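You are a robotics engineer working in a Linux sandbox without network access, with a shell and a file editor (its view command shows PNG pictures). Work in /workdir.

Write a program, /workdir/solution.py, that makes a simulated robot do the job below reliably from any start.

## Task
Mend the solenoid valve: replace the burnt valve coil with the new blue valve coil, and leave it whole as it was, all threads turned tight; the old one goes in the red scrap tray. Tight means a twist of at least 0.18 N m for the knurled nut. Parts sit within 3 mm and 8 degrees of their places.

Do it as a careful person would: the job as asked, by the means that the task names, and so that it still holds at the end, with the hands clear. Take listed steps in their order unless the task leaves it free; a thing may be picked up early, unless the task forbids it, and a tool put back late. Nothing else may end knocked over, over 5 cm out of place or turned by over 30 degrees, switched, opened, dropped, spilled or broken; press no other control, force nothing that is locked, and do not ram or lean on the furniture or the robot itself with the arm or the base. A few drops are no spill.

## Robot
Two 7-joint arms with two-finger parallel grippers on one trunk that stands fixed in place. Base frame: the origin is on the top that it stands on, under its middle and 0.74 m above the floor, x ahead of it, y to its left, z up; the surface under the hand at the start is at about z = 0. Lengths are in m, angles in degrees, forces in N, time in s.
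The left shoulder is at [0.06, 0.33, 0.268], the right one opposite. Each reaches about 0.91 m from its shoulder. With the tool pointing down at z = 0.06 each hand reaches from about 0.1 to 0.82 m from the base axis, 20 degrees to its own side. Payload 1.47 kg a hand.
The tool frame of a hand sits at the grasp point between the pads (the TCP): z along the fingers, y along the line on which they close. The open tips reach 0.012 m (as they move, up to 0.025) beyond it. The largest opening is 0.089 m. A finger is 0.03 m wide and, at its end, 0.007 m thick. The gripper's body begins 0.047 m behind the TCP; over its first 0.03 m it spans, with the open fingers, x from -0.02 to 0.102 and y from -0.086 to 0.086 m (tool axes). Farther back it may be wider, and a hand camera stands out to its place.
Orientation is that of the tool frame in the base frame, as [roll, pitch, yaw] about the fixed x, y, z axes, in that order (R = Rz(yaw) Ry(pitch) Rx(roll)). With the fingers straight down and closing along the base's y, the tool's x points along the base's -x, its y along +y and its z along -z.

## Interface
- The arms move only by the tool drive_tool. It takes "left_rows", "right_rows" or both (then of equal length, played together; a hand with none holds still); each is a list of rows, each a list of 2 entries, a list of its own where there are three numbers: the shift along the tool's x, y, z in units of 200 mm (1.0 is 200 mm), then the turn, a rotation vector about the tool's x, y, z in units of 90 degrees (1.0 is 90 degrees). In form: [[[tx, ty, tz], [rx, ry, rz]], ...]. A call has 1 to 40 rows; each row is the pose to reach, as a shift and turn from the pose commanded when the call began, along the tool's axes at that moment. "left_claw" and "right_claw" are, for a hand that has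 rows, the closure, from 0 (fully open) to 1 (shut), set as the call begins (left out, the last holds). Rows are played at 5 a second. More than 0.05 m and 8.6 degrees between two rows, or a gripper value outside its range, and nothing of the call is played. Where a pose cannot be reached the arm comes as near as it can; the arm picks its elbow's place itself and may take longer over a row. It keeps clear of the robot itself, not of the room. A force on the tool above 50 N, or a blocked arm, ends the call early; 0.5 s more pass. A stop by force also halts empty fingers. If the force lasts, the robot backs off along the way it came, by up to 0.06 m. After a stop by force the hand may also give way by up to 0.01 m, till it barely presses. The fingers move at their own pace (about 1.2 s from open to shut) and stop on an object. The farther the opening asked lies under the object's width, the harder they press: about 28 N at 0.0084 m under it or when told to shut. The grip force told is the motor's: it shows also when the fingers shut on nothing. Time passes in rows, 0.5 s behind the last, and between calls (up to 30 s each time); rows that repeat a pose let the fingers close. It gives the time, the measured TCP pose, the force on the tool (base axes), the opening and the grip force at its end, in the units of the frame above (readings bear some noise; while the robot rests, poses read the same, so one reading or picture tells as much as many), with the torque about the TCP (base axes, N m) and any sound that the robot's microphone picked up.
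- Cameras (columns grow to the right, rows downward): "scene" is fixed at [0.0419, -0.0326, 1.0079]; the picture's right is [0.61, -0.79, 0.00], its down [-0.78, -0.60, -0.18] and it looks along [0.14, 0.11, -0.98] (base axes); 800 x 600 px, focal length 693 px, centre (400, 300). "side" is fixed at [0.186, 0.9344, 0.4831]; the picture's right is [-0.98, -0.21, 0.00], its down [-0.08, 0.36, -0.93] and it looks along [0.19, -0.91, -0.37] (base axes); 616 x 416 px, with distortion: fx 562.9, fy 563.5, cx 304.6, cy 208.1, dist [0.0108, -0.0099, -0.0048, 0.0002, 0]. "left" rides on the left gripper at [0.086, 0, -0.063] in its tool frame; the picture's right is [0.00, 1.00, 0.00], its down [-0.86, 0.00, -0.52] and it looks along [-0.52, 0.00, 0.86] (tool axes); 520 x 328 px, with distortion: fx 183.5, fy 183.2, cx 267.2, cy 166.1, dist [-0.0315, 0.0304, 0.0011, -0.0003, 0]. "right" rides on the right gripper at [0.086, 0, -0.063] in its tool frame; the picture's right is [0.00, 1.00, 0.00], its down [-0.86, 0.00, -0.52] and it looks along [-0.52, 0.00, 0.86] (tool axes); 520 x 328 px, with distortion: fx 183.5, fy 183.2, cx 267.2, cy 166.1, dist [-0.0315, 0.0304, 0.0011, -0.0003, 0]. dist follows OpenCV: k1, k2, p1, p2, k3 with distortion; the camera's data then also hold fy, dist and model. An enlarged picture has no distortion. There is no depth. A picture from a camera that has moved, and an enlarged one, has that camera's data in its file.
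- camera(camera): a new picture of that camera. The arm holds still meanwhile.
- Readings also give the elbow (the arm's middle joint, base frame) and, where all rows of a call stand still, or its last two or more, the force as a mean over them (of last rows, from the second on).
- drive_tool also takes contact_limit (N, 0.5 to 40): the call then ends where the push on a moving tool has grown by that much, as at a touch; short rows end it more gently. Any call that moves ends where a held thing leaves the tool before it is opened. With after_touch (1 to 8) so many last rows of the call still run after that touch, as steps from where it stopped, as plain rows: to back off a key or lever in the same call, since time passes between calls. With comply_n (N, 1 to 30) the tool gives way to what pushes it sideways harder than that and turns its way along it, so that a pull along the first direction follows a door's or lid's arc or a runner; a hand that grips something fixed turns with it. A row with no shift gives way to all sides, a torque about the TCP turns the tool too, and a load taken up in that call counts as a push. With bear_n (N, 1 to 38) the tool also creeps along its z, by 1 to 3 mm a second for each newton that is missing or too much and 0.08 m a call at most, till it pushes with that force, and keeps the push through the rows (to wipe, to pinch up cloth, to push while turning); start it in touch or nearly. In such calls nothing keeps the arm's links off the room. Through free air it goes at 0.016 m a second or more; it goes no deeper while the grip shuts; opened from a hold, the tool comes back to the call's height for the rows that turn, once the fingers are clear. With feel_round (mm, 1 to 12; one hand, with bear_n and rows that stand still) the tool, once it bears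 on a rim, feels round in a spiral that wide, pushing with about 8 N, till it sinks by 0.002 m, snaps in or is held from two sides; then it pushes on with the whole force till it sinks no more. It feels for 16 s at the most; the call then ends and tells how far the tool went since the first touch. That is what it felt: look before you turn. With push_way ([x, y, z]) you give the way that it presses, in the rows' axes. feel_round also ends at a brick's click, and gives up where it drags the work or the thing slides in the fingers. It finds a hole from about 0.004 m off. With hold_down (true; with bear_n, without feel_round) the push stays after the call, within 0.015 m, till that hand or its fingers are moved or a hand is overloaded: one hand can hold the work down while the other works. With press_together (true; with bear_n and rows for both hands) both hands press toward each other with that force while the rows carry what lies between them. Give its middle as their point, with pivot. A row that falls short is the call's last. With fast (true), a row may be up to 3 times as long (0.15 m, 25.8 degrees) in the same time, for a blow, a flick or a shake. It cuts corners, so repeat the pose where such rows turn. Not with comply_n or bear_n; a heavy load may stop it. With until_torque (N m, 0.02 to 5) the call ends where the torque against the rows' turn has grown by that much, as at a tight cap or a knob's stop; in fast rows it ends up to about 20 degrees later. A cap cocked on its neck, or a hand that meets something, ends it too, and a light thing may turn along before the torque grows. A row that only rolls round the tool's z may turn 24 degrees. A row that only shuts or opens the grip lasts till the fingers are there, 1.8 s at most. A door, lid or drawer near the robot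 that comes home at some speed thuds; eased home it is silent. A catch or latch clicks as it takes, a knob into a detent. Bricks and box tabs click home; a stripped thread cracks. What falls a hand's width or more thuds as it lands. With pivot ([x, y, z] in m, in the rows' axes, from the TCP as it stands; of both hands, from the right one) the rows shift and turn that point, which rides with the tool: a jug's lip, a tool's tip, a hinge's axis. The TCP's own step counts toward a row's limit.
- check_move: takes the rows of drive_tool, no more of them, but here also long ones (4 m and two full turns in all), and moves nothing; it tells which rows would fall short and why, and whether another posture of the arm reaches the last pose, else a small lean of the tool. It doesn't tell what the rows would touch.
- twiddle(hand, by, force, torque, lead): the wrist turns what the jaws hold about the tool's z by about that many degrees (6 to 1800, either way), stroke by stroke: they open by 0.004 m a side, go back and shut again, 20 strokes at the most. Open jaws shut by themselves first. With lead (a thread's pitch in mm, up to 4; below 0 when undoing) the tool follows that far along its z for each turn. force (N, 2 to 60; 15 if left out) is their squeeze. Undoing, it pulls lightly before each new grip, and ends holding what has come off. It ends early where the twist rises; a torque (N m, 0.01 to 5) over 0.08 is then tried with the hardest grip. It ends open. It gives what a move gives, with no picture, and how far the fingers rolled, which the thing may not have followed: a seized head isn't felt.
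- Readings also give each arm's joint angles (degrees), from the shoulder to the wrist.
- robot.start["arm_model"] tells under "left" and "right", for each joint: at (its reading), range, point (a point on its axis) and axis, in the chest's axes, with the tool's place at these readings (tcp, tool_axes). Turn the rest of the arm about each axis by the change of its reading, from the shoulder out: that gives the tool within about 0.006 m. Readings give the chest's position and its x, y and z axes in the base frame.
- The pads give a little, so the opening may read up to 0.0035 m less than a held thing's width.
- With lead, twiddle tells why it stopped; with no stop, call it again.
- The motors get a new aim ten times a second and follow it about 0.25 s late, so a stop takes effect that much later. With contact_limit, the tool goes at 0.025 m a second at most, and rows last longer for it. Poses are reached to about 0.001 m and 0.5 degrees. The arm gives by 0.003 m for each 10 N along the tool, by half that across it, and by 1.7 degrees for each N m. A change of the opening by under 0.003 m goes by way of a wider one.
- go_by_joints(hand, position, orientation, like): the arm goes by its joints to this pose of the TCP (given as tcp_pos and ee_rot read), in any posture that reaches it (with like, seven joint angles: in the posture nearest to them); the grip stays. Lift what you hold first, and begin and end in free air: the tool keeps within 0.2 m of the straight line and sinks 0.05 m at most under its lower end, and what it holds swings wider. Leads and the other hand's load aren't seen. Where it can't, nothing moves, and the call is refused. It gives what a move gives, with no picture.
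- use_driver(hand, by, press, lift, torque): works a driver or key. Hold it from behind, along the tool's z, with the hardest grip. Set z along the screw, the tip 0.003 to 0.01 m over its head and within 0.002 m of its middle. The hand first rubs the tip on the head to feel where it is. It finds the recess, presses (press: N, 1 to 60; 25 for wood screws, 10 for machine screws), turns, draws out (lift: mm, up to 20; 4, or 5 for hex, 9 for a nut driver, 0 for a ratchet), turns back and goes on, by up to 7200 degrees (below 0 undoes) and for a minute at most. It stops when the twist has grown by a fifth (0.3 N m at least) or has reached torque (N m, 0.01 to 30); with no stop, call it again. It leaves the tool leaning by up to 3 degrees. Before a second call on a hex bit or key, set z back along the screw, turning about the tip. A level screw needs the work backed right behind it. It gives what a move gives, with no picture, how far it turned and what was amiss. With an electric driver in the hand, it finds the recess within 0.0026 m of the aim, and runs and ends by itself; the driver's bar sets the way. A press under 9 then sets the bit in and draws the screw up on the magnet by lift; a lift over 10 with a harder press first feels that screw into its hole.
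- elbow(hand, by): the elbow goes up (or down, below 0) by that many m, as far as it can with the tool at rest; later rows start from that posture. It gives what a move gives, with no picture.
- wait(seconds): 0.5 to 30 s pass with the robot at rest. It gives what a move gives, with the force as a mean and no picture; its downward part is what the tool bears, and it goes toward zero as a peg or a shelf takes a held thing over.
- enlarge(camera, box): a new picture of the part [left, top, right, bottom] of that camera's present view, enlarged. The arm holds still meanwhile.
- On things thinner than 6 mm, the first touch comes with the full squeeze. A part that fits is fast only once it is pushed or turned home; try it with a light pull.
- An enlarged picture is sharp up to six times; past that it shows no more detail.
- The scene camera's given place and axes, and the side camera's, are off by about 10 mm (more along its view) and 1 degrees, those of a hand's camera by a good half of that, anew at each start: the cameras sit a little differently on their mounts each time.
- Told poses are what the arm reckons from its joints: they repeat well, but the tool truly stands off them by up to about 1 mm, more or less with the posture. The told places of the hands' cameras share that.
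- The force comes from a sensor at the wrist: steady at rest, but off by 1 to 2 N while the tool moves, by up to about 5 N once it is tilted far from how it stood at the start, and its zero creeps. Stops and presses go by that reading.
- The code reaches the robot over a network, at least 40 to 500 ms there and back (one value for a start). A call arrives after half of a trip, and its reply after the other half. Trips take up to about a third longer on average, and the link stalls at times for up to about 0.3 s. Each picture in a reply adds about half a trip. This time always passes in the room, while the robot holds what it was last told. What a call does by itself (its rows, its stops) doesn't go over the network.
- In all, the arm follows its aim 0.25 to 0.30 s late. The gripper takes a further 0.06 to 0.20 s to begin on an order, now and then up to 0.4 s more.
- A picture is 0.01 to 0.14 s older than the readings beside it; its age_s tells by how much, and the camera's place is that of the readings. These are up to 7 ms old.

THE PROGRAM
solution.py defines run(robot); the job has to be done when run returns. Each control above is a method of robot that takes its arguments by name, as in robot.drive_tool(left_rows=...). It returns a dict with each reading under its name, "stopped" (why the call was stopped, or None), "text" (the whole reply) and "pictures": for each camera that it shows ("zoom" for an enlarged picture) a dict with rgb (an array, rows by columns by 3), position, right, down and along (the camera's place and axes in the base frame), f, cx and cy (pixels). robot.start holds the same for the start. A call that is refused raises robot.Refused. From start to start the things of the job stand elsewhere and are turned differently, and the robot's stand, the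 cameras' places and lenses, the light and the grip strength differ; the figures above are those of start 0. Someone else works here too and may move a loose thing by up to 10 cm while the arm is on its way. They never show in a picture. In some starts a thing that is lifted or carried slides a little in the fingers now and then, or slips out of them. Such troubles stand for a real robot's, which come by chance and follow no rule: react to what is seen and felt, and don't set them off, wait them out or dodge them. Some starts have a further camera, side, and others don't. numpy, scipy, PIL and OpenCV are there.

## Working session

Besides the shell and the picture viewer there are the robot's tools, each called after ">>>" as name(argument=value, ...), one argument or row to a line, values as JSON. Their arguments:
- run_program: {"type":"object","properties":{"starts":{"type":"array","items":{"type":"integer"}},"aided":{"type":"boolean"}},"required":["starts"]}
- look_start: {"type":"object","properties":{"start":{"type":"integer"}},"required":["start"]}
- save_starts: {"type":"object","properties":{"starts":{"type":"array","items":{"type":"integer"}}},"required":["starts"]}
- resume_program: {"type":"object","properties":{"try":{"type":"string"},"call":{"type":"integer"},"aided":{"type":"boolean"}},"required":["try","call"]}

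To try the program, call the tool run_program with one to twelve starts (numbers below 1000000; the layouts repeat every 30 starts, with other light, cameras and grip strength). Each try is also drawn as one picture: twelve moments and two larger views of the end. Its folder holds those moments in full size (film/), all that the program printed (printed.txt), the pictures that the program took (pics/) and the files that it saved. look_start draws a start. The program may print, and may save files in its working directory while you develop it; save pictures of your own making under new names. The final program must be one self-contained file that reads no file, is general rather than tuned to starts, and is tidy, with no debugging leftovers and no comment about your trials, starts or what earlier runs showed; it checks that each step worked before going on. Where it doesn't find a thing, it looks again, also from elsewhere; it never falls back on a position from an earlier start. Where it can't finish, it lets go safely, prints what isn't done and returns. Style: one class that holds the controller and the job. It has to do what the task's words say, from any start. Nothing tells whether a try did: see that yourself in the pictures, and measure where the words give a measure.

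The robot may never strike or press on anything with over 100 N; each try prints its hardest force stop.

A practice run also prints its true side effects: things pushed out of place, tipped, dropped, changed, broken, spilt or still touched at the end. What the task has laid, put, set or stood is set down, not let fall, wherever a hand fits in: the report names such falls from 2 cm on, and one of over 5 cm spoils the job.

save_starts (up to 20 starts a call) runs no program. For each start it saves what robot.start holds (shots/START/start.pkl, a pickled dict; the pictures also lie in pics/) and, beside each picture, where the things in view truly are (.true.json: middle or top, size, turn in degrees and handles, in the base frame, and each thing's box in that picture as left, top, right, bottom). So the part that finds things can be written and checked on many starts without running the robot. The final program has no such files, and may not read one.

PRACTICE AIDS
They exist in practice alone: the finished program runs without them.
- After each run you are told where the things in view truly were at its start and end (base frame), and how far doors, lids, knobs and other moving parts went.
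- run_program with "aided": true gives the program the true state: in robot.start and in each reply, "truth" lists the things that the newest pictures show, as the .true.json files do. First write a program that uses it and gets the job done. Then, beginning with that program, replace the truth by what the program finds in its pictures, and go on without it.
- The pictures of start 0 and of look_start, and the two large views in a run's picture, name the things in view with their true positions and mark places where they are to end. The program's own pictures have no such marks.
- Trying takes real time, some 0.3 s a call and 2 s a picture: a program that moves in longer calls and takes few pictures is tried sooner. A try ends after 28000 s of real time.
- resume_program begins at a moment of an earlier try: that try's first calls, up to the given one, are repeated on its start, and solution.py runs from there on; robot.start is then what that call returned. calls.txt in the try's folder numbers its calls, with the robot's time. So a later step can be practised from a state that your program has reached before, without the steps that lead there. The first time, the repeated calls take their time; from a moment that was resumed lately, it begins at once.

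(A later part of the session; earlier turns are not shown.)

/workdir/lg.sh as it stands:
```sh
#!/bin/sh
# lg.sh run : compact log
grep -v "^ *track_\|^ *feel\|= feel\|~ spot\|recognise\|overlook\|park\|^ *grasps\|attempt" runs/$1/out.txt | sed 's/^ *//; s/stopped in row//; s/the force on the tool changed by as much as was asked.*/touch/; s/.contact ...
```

>>> run_program(
  starts=[86,64,65,70,73,75,63,61],
  aided=true,
)

```text
start 86: the program ran to its end; ended at 852 s after 336 calls; force stops 0; side effects: none; picture: runs/021_start86/film.png
truly, at the start (base frame, m): solenoid valve middle [0.174, -0.198, 0.049], turned -30.0 degrees; blue valve coil middle [0.306, 0.13, 0.024], turned 71.0 degrees; knurled nut middle [0.174, -0.198, 0.095], turned -30.0 degrees; burnt valve coil middle [0.173, -0.202, 0.069], turned -30.0 degrees; red scrap tray top [0.358, -0.4, 0.004], turned 86.0 degrees; valve leaflet middle [0.595, -0.216, 0.133], turned -91.0 degrees; spares board middle [0.334, 0.059, 0.005], turned -94.0 degrees; red scrap tray middle [0.358, -0.4, 0.015], turned -94.0 degrees
truly, at the end (base frame, m): solenoid valve middle [0.174, -0.199, 0.049], turned -30.0 degrees; blue valve coil middle [0.297, -0.272, 0.018], turned 21.0 degrees; knurled nut middle [0.268, -0.151, 0.008], turned 144.0 degrees; burnt valve coil middle [0.349, -0.368, 0.023], turned -30.0 degrees; red scrap tray top [0.358, -0.4, 0.004], turned 86.0 degrees; red scrap tray middle [0.358, -0.4, 0.015], turned -94.0 degrees; spares board middle [0.334, 0.059, 0.005], turned -94.0 degrees; valve leaflet middle [0.595, -0.216, 0.133], turned -91.0 degrees
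TEST new coil 0 True tilt 17
DROPPED [ 52.07 152.29  18.13] 90
fetch: the new coil isn't in the fingers
TEST new coil 1 True tilt 0
DROPPED [142.94  -3.1   18.02] 90
fetch: the fingers met something on the way to the new coil
fetch: the fingers met something on the way to the new coil
fetch: the fingers met something on the way to the new coil
fetch: the fingers met something on the way to the new coil
fetch: the fingers met something on the way to the new coil
TEST new coil 2 False tilt 90
TEST nut 0 True tilt 0
DROPPED [-73.9   88.56   8.24] 0
TEST nut 1 True tilt 0
DROPPED [32.27 88.07  8.14] 0
TEST nut 2 True tilt 0
DROPPED [57.82 87.67  8.12] 0

start 64: the program ran to its end; ended at 955 s after 411 calls; force stops 0; side effects: sv scrap was pushed out of place; picture: runs/021_start64/film.png
truly, at the start (base frame, m): solenoid valve middle [0.208, 0.044, 0.049], turned -104.0 degrees; blue valve coil middle [0.286, 0.185, 0.019], turned -38.0 degrees; knurled nut middle [0.208, 0.044, 0.095], turned -104.0 degrees; burnt valve coil middle [0.205, 0.045, 0.069], turned -104.0 degrees; red scrap tray top [0.244, -0.143, 0.004], turned 92.0 degrees; valve leaflet middle [0.502, -0.014, 0.133], turned -107.0 degrees; red scrap tray middle [0.244, -0.143, 0.015], turned -88.0 degrees; spares board middle [0.261, 0.324, 0.005], turned -93.0 degrees
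truly, at the end (base frame, m): solenoid valve middle [0.208, 0.045, 0.049], turned -104.0 degrees; blue valve coil middle [0.476, 0.298, 0.019], turned 134.0 degrees; knurled nut middle [0.306, 0.169, 0.008], turned 71.0 degrees; burnt valve coil middle [0.175, -0.184, 0.023], turned -174.0 degrees; red scrap tray top [0.168, -0.232, 0.004], turned 124.0 degrees; spares board middle [0.261, 0.324, 0.005], turned -93.0 degrees; valve leaflet middle [0.565, -0.25, 0.133], turned -99.0 degrees; red scrap tray middle [0.168, -0.232, 0.015], turned -56.0 degrees
TEST new coil 0 True tilt 0
DROPPED [-96.42  32.29  19.36] 0
TEST new coil 1 True tilt 0
DROPPED [111.19   5.83  23.13] 90
fetch: the new coil didn't come to rest where it should
fetch: the new coil didn't come to rest where it should
fetch: the new coil didn't come to rest where it should
fetch: the new coil didn't come to rest where it should
fetch: the new coil didn't come to rest where it should
TEST new coil 2 False tilt 34
put_aside: the new coil didn't come to rest where it should
put_aside: the new coil didn't come to rest where it should
fetch: the nut isn't in the fingers
TEST nut 0 True tilt 0
DROPPED [  0.35 102.81   7.99] 180
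TEST nut 1 True tilt 0
DROPPED [ 80.37 -11.18  12.23] 41
TEST nut 2 True tilt 0
DROPPED [-144.94   65.49    8.33] 0

start 65: the program ran to its end; ended at 1491 s after 640 calls; force stops 0; side effects: none; picture: runs/021_start65/film.png
truly, at the start (base frame, m): solenoid valve middle [0.34, 0.129, 0.049], turned -96.0 degrees; blue valve coil middle [0.225, 0.037, 0.019], turned -167.0 degrees; knurled nut middle [0.34, 0.129, 0.095], turned -96.0 degrees; burnt valve coil middle [0.336, 0.129, 0.069], turned -96.0 degrees; red scrap tray top [0.276, -0.146, 0.004], turned 73.0 degrees; valve leaflet middle [0.548, 0.145, 0.133], turned -95.0 degrees; spares board middle [0.268, 0.313, 0.005], turned -83.0 degrees; red scrap tray middle [0.276, -0.146, 0.015], turned -107.0 degrees
truly, at the end (base frame, m): solenoid valve middle [0.339, 0.129, 0.049], turned -96.0 degrees; blue valve coil middle [0.335, 0.129, 0.069], turned -96.0 degrees; knurled nut middle [0.438, 0.121, 0.008], turned 73.0 degrees; burnt valve coil middle [0.275, -0.095, 0.023], turned -95.0 degrees; red scrap tray top [0.28, -0.139, 0.004], turned 71.0 degrees; valve leaflet middle [0.551, 0.144, 0.133], turned -96.0 degrees; spares board middle [0.268, 0.313, 0.005], turned -83.0 degrees; red scrap tray middle [0.28, -0.139, 0.015], turned -109.0 degrees
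TEST new coil 0 True tilt 0
DROPPED [-163.5    75.86   18.49] 90
TEST new coil 1 True tilt 0
DROPPED [105.66  29.    19.3 ] 0
TEST new coil 2 True tilt 0
DROPPED [139.65 -87.15  18.31] 90
fit_new_coil: the fingers met something on the way to the new coil
fit_new_coil: the fingers met something on the way to the new coil
fit_new_coil: the fingers met something on the way to the new coil
fit_new_coil: the fingers met something on the way to the new coil
fit_new_coil: the fingers met something on the way to the new coil
fit_new_coil: the fingers met something on the way to the new coil
TEST nut 0 True tilt 0
DROPPED [79.68 57.96 10.21] 20
TEST nut 1 True tilt 20
DROPPED [-13.13  90.69   8.27] 0
TEST nut 2 True tilt 0
DROPPED [-2.01 99.87  8.26] 0
fit_nut: the nut can't be reached
fit_nut: the nut can't be reached
fit_nut: the nut can't be reached
fit_nut: the nut can't be reached
fit_nut: the nut can't be reached
fit_nut: the nut can't be reached
fit_nut: the nut can't be reached
fit_nut: the nut can't be reached
fit_nut: the nut can't be reached
fit_nut: the nut can't be reached
fit_nut: the nut can't be reached
fit_nut: the nut can't be reached
fit_nut: the nut can't be reached
fit_nut: the nut can't be reached
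fit_nut: the nut can't be reached

start 70: the program ran to its end; ended at 658 s after 277 calls; force stops 0; side effects: none; picture: runs/021_start70/film.png
truly, at the start (base frame, m): solenoid valve middle [0.185, 0.099, 0.049], turned -120.0 degrees; blue valve coil middle [0.343, 0.134, 0.019], turned 166.0 degrees; knurled nut middle [0.185, 0.099, 0.095], turned -120.0 degrees; burnt valve coil middle [0.182, 0.101, 0.069], turned -120.0 degrees; red scrap tray top [0.272, -0.109, 0.004], turned 102.0 degrees; valve leaflet middle [0.563, -0.01, 0.133], turned -82.0 degrees; red scrap tray middle [0.272, -0.109, 0.015], turned -78.0 degrees; spares board middle [0.258, 0.29, 0.005], turned -86.0 degrees
truly, at the end (base frame, m): solenoid valve middle [0.185, 0.099, 0.049], turned -120.0 degrees; blue valve coil middle [0.358, 0.135, 0.019], turned 73.0 degrees; knurled nut middle [0.3, 0.039, 0.008], turned -142.0 degrees; burnt valve coil middle [0.27, -0.109, 0.023], turned -116.0 degrees; red scrap tray top [0.272, -0.109, 0.004], turned 102.0 degrees; red scrap tray middle [0.272, -0.109, 0.015], turned -78.0 degrees; spares board middle [0.258, 0.29, 0.005], turned -86.0 degrees; valve leaflet middle [0.563, -0.01, 0.133], turned -82.0 degrees
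TEST new coil 0 True tilt 0
DROPPED [-104.65  -54.04   19.26] 180
TEST new coil 1 True tilt 0
DROPPED [264.34  35.43  19.69] 180
TEST new coil 2 True tilt 0
CRASH elf.swing(*leg) for leg in legs):
           ~~~~~~~~~~^^^^^^
  File "solution.py", line 966, in swing
    self.check_grip()
    ~~~~~~~~~~~~~~~^^
  File "solution.py", line 837, in check_grip
    raise RuntimeError(f"the {name} isn't in the fingers")
RuntimeError: the new coil isn't in the fingers

start 73: the program ran to its end; ended at 587 s after 243 calls; force stops 0; side effects: none; picture: runs/021_start73/film.png
truly, at the start (base frame, m): solenoid valve middle [0.368, 0.041, 0.049], turned -72.0 degrees; blue valve coil middle [0.205, 0.134, 0.019], turned 21.0 degrees; knurled nut middle [0.368, 0.041, 0.095], turned -72.0 degrees; burnt valve coil middle [0.364, 0.04, 0.069], turned -72.0 degrees; red scrap tray top [0.279, -0.2, 0.004], turned 64.0 degrees; valve leaflet middle [0.578, 0.11, 0.133], turned -90.0 degrees; spares board middle [0.316, 0.228, 0.005], turned -84.0 degrees; red scrap tray middle [0.279, -0.2, 0.015], turned -116.0 degrees
truly, at the end (base frame, m): solenoid valve middle [0.368, 0.041, 0.049], turned -72.0 degrees; blue valve coil middle [0.292, -0.03, 0.018], turned -90.0 degrees; knurled nut middle [0.24, 0.001, 0.008], turned 123.0 degrees; burnt valve coil middle [0.275, -0.2, 0.023], turned -90.0 degrees; red scrap tray top [0.279, -0.2, 0.004], turned 64.0 degrees; red scrap tray middle [0.279, -0.2, 0.015], turned -116.0 degrees; valve leaflet middle [0.584, 0.11, 0.133], turned -89.0 degrees; spares board middle [0.316, 0.228, 0.005], turned -84.0 degrees
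TEST new coil 0 True tilt 0
DROPPED [-4.4  76.7  18.21] 90
TEST new coil 1 True tilt 0
DROPPED [161.14  52.13  18.98] 180
TEST new coil 2 True tilt 0
CRASH elf.swing(*leg) for leg in legs):
           ~~~~~~~~~~^^^^^^
  File "solution.py", line 966, in swing
    self.check_grip()
    ~~~~~~~~~~~~~~~^^
  File "solution.py", line 837, in check_grip
    raise RuntimeError(f"the {name} isn't in the fingers")
RuntimeError: the new coil isn't in the fingers

start 75: the program ran to its end; ended at 1325 s after 549 calls; force stops 0; side effects: none; picture: runs/021_start75/film.png
truly, at the start (base frame, m): solenoid valve middle [0.269, 0.13, 0.049], turned -93.0 degrees; blue valve coil middle [0.226, 0.004, 0.019], turned 20.0 degrees; knurled nut middle [0.269, 0.13, 0.095], turned -93.0 degrees; burnt valve coil middle [0.265, 0.13, 0.069], turned -93.0 degrees; red scrap tray top [0.283, -0.131, 0.004], turned 83.0 degrees; valve leaflet middle [0.547, 0.18, 0.133], turned -90.0 degrees; red scrap tray middle [0.283, -0.131, 0.015], turned -97.0 degrees; spares board middle [0.222, 0.305, 0.005], turned -61.0 degrees
truly, at the end (base frame, m): solenoid valve middle [0.269, 0.13, 0.049], turned -93.0 degrees; blue valve coil middle [0.266, 0.129, 0.069], turned -94.0 degrees; knurled nut middle [0.269, 0.13, 0.095], turned -48.0 degrees; burnt valve coil middle [0.279, -0.126, 0.023], turned -90.0 degrees; red scrap tray top [0.283, -0.131, 0.004], turned 83.0 degrees; spares board middle [0.222, 0.305, 0.005], turned -61.0 degrees; red scrap tray middle [0.283, -0.131, 0.015], turned -97.0 degrees; valve leaflet middle [0.547, 0.18, 0.133], turned -90.0 degrees
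TEST new coil 0 True tilt 0
DROPPED [-185.9   117.18   19.98] 0
TEST new coil 1 True tilt 0
DROPPED [-145.96   65.32   19.82] 0
TEST new coil 2 True tilt 0
DROPPED [  95.83 -140.59   19.07] 0
TEST nut 0 True tilt 0
DROPPED [88.   12.36  8.2 ] 0
TEST nut 1 True tilt 1
DROPPED [-161.02  -30.36   18.49] 0
TEST nut 2 True tilt 0
DROPPED [-10.09  89.92   8.23] 180
fit_nut: the nut isn't on the stem
MENDED

start 63: the program ran to its end; ended at 518 s after 196 calls; force stops 0; side effects: none; picture: runs/021_start63/film.png
truly, at the start (base frame, m): solenoid valve middle [0.389, 0.174, 0.049], turned -82.0 degrees; blue valve coil middle [0.385, 0.45, 0.019], turned 75.0 degrees; knurled nut middle [0.389, 0.174, 0.095], turned -82.0 degrees; burnt valve coil middle [0.385, 0.173, 0.069], turned -82.0 degrees; red scrap tray top [0.344, -0.053, 0.004], turned 111.0 degrees; red scrap tray middle [0.344, -0.053, 0.015], turned -69.0 degrees; spares board middle [0.302, 0.423, 0.005], turned -99.0 degrees; valve leaflet middle [0.589, 0.204, 0.133], turned -86.0 degrees
truly, at the end (base frame, m): solenoid valve middle [0.389, 0.174, 0.049], turned -82.0 degrees; blue valve coil middle [0.404, 0.281, 0.019], turned 57.0 degrees; knurled nut middle [0.271, 0.143, 0.008], turned -94.0 degrees; burnt valve coil middle [0.34, -0.056, 0.023], turned -90.0 degrees; red scrap tray top [0.347, -0.06, 0.004], turned 110.0 degrees; valve leaflet middle [0.589, 0.204, 0.133], turned -86.0 degrees; red scrap tray middle [0.347, -0.06, 0.015], turned -70.0 degrees; spares board middle [0.302, 0.423, 0.005], turned -99.0 degrees
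take_nut_off: the nut isn't in the fingers
TEST new coil 0 True tilt 0
DROPPED [ 135.19 -129.08   24.31] 56
TEST new coil 1 True tilt 56
DROPPED [124.36 -12.42  18.52] 90
TEST new coil 2 True tilt 0
CRASH elf.swing(*leg) for leg in legs):
           ~~~~~~~~~~^^^^^^
  File "solution.py", line 966, in swing
    self.check_grip()
    ~~~~~~~~~~~~~~~^^
  File "solution.py", line 837, in check_grip
    raise RuntimeError(f"the {name} isn't in the fingers")
RuntimeError: the new coil isn't in the fingers

start 61: the program ran to its end; ended at 1775 s after 765 calls; force stops 0; side effects: none; picture: runs/021_start61/film.png
truly, at the start (base frame, m): solenoid valve middle [0.153, 0.032, 0.049], turned -82.0 degrees; blue valve coil middle [0.228, 0.295, 0.019], turned -84.0 degrees; knurled nut middle [0.153, 0.032, 0.095], turned -82.0 degrees; burnt valve coil middle [0.149, 0.031, 0.069], turned -82.0 degrees; red scrap tray top [0.159, -0.143, 0.004], turned 83.0 degrees; valve leaflet middle [0.458, 0.087, 0.133], turned -87.0 degrees
truly, at the end (base frame, m): solenoid valve middle [0.152, 0.033, 0.049], turned -82.0 degrees; blue valve coil middle [0.149, 0.032, 0.069], turned -82.0 degrees; knurled nut middle [0.152, 0.033, 0.095], turned 141.0 degrees; burnt valve coil middle [0.149, -0.149, 0.023], turned -94.0 degrees; red scrap tray top [0.155, -0.159, 0.004], turned 77.0 degrees; red scrap tray middle [0.155, -0.159, 0.015], turned -103.0 degrees; spares board middle [0.174, 0.233, 0.005], turned -102.0 degrees; valve leaflet middle [0.464, 0.088, 0.133], turned -86.0 degrees
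TEST new coil 0 True tilt 0
DROPPED [173.27  84.11  19.22] 0
TEST new coil 1 True tilt 0
DROPPED [ 80.52 184.25  19.42] 180
TEST new coil 2 True tilt 110
DROPPED [-85.39  62.52  19.57] 180
fit_new_coil: the new coil doesn't go down the stem
fit_new_coil: the new coil isn't in the fingers
fit_new_coil: the new coil isn't in the fingers
fit_new_coil: the new coil isn't in the fingers
TEST nut 0 True tilt 0
DROPPED [21.01 78.6   8.48] 180
TEST nut 1 True tilt 0
DROPPED [94.33 12.48  8.33] 180
TEST nut 2 True tilt 0
DROPPED [-46.61  43.88  19.55] 0
MENDED
```

```bash
cd /workdir; ./lg.sh 021_start64 | sed -n '/DROPPED .111/,/TEST new coil 2/p' | grep -v "^~ fe\|^= find\|^= inspect\|^find\|put_aside\|choose_hand\|^retreat\|> wait\|^lift\|^grip\|g88\|^fetch" | cut -c1-135 | head -48
```

```text
PRINT DROPPED [111.19   5.83  23.13] 90 #54
inspect new coil [288.  -14.5  19. ]
~ fit_part new coil (<255.5 -32.4 41.3 y-0.0 l35.1>,0.2358) TRUE [186, -65, 23] y92 t90 #57
~ part_places new coil ([185.  -62.5  20. ]) TRUE [186, -65, 23] y92 t90 #58
inspect new coil [185.  -62.5  20. ]
~ fit_part new coil (<184.4 -63.0 20.4 y55.5 l89.8>,0.9072) TRUE [186, -65, 23] y92 t90 #61
= grasps (<188.9 -60.6 44.8 y-177.3 l16.6v>,<187.4 -60.6 45.2 y3.2 l21.8v>,<184.4 -63.0 33.4 y-88.4 l0.2v>,..8) 
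> l {c0.32} t456 <176.3 -53.1 92.6 y-177.3 l16.7v> g59.9
recheck new coil <184.4 -63.0 20.4 y55.5 l89.8>
= recheck <184.4 -63.1 20.4 y55.5 l89.8> 
> l {6.0} t459 <188.9 -61.1 45.1 y-177.3 l16.7v> g59.9
> l {c1.0} t465 <189.0 -60.6 46.0 y-177.5 l16.6v> g44.3
= grip None in_hand <10.4 2.0 22.8 y44.9 l104.2> pitch 75.8
> l  t467 <189.0 -60.3 68.1 y-177.6 l16.4v> g44.0
~ fit_held new coil (<185.1 -62.1 43.4 y59.0 l90.3>,0.9154) TRUE [187, -64, 46] y92 t90 #63
= track_held True in_hand <9.8 2.0 23.0 y47.3 l103.5> pitch 76.5
hold_over ([280.  184.2   0. ],[300.  184.2   0. ],[320.  164.2   0. ],..6) 55
> go_by l  t469 <189.5 -60.2 133.5 y-177.8 l16.0v> g44.0 q [69, -9, 6, 147, -20, 32, -86]
> go_by l  t472 <294.3 205.1 134.1 y-119.7 l55.0v> g43.5 q [-2, -5, -5, 150, 41, 79, -151]
> go_by l  t474 <293.8 204.9 60.0 y-120.4 l54.5v> g43.5 q [-1, 8, -4, 150, 46, 69, -162]
set_down 0
~ fit_held new coil (<280.4 186.4 55.4 y106.9 l34.8>,0.9638) TRUE [284, 188, 57] y120 t34 #64
= track_held True in_hand <9.5 2.3 21.2 y47.5 l90.7> pitch 89.3
> l {3.0} t478 <293.0 204.4 37.4 y-120.3 l54.7v> g43.5 STOP  14: touch
> l {3.0} t479 <293.2 204.7 37.4 y-120.4 l55.0v> g43.5 STOP  2: touch
~ fit_held new coil (<279.8 186.7 33.7 y104.7 l34.4>,0.9489) TRUE [284, 189, 35] y121 t34 #65
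= track_held True in_hand <9.7 2.5 20.4 y45.6 l90.6> pitch 89.4
> l {3.0} t480 <293.1 204.6 37.4 y-120.4 l54.9v> g43.5 STOP  1: touch
~ fit_held new coil (<279.7 186.6 33.6 y103.3 l34.4>,0.942) TRUE [284, 189, 35] y122 t34 #66
= track_held True in_hand <9.7 2.5 20.4 y43.9 l90.8> pitch 89.2
> l {3.0} t482 <293.1 204.5 37.4 y-120.4 l54.9v> g43.5 STOP  2: touch
PRINT fetch: the new coil didn't come to rest where it should
> l  t488 <293.2 204.9 154.2 y-120.0 l55.1v> g43.5
hold_over ([360.  144.2   0. ],[320.  -15.8   0. ],[380.  184.2   0. ],..6) 55
> go_by l  t490 <361.9 166.3 153.4 y-89.6 l55.4v> g43.5 q [-4, -14, 2, 156, 66, 65, -137]
> go_by l  t492 <360.6 166.2 60.3 y-90.8 l55.4v> g44.0 q [-2, 6, 2, 154, 77, 58, -157]
set_down 0
~ fit_held new coil (<358.0 144.4 56.4 y132.2 l33.8>,0.942) TRUE [361, 148, 58] y151 t33 #67
= track_held True in_hand <9.2 2.5 20.1 y42.3 l90.8> pitch 89.2
> l {3.0} t493 <360.3 166.7 59.7 y-90.8 l55.3v> g44.0 STOP  3: touch
~ fit_held new coil (<357.7 144.5 55.5 y131.7 l34.1>,0.942) TRUE [361, 148, 57] y151 t34 #68
= track_held True in_hand <9.2 2.6 20.6 y41.8 l90.6> pitch 89.4
> l {3.0} t495 <360.1 166.7 59.5 y-90.8 l55.2v> g44.0 STOP  2: touch
~ fit_held new coil (<357.5 144.3 55.3 y131.4 l34.1>,0.9565) TRUE [360, 148, 57] y151 t34 #69
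= track_held True in_hand <9.4 2.5 20.8 y41.8 l90.7> pitch 89.3
> l {3.0} t496 <360.2 166.9 59.4 y-91.0 l55.2v> g44.0 STOP  2: touch
PRINT fetch: the new coil didn't come to rest where it should
> l  t502 <363.2 166.6 154.5 y-89.7 l55.0v> g43.5
```

View /workdir/runs/021_start64/film.png

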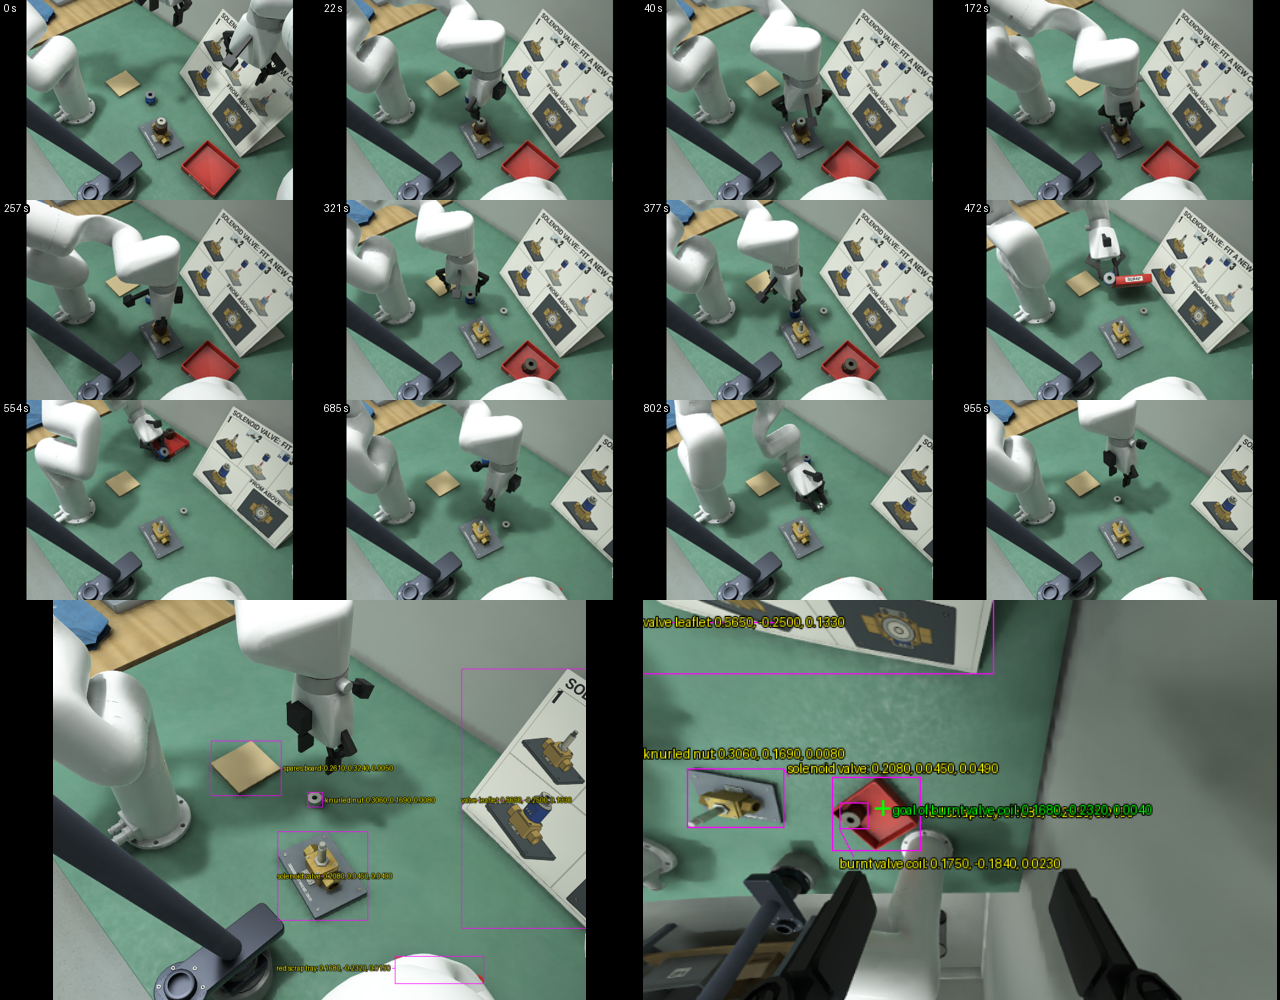

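```bash
cd /workdir && for s in 86 65; do ./lg.sh 021_start$s | grep -m2 -B16 "PRINT.*fingers met" | grep "fit_part\|= grasps\|= recheck\|{6.0}\|{c0" | cut -c1-135; done; grep -m2 -B3 "PRINT.*fingers met" runs/021_start86/out.txt | grep -o "F \[[^]]*\]"; grep -m2 -B3 "PRINT.*fingers met" runs/021_start65/out.txt | grep -o "F \[[^]]*\]"
```

```text
~ fit_part new coil (<299.9 -271.1 20.2 y-42.1 l89.9>,0.9086) TRUE [297, -272, 18] y21 t90 #75
= grasps (<304.3 -280.8 27.7 y109.7 l55.1v>,<303.6 -278.6 30.2 y110.2 l40.1v>,<305.9 -277.7 35.7 y104.7 l43.5v>,..29) 
> r {c0.26} t573 <321.3 -318.0 55.8 y109.6 l54.9v> g66.4
= recheck <300.5 -271.0 20.2 y-42.1 l89.9> 
> r {6.0} t576 <311.8 -297.4 41.0 y109.6 l54.9v> g66.4 STOP  8: touch
> r {6.0} t578 <311.9 -297.6 41.0 y109.6 l54.9v> g66.4 STOP  2: touch
~ fit_part new coil (<300.0 -271.1 20.3 y-42.5 l89.9>,0.9064) TRUE [297, -272, 18] y21 t90 #79
= grasps (<304.4 -280.8 27.7 y109.4 l55.1v>,<303.7 -278.6 30.2 y110.0 l40.2v>,<302.0 -273.7 32.9 y-69.0 l14.6v>,..29) 
> r {c0.26} t609 <321.1 -318.0 56.2 y109.5 l55.1v> g66.4
= recheck <300.4 -270.9 20.3 y-42.5 l89.9> 
> r {6.0} t612 <312.6 -295.8 39.9 y109.5 l54.7v> g66.4 STOP  8: touch
> r {6.0} t613 <311.7 -296.0 39.3 y109.2 l54.6v> g66.4 STOP  3: touch
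> r {6.0} t614 <312.6 -295.8 39.8 y109.0 l54.8v> g66.4 STOP  2: touch
~ fit_part new coil (<240.7 -1.2 20.5 y-61.9 l89.9>,0.8909) TRUE [238, -1, 18] y1 t90 #72
= grasps (<241.5 -11.8 28.0 y89.7 l55.1v>,<241.5 -9.5 30.5 y90.2 l40.1v>,<244.1 -9.4 36.0 y84.7 l43.4v>,..46) 
> l {c0.26} t559 <244.6 -52.8 56.3 y89.8 l55.2v> g66.0
= recheck <240.9 -1.0 20.5 y-61.9 l89.9> 
> l {6.0} t562 <242.4 -26.8 39.2 y89.4 l54.3v> g66.0 STOP  10: touch
> l {6.0} t563 <242.3 -26.6 38.8 y89.8 l54.1v> g66.0 STOP  3: touch
~ fit_part new coil (<240.6 -1.0 20.3 y-61.9 l90.1>,0.9045) TRUE [238, -1, 18] y1 t90 #76
= grasps (<241.2 -11.6 27.7 y89.7 l55.1v>,<241.3 -9.3 30.2 y90.2 l40.1v>,<243.9 -9.3 35.7 y84.7 l43.3v>,..46) 
> l {c0.26} t595 <244.2 -52.6 56.3 y89.8 l54.9v> g66.0
= recheck <240.8 -0.9 20.3 y-61.9 l90.1> 
> l {6.0} t598 <242.5 -26.3 39.0 y89.7 l54.3v> g66.0 STOP  10: touch
> l {6.0} t599 <242.9 -26.9 39.6 y89.4 l54.5v> g66.0 STOP  3: touch
F [0.8, -0.9, -0.2]
F [0.9, -1.0, 1.7]
F [0.0, -1.7, 2.4]
F [1.0, -0.6, 2.0]
F [-3.0, -1.1, -0.8]
F [-3.1, -0.1, 0.9]
F [-2.5, -0.7, -0.5]
F [-3.4, 0.5, 2.1]
```

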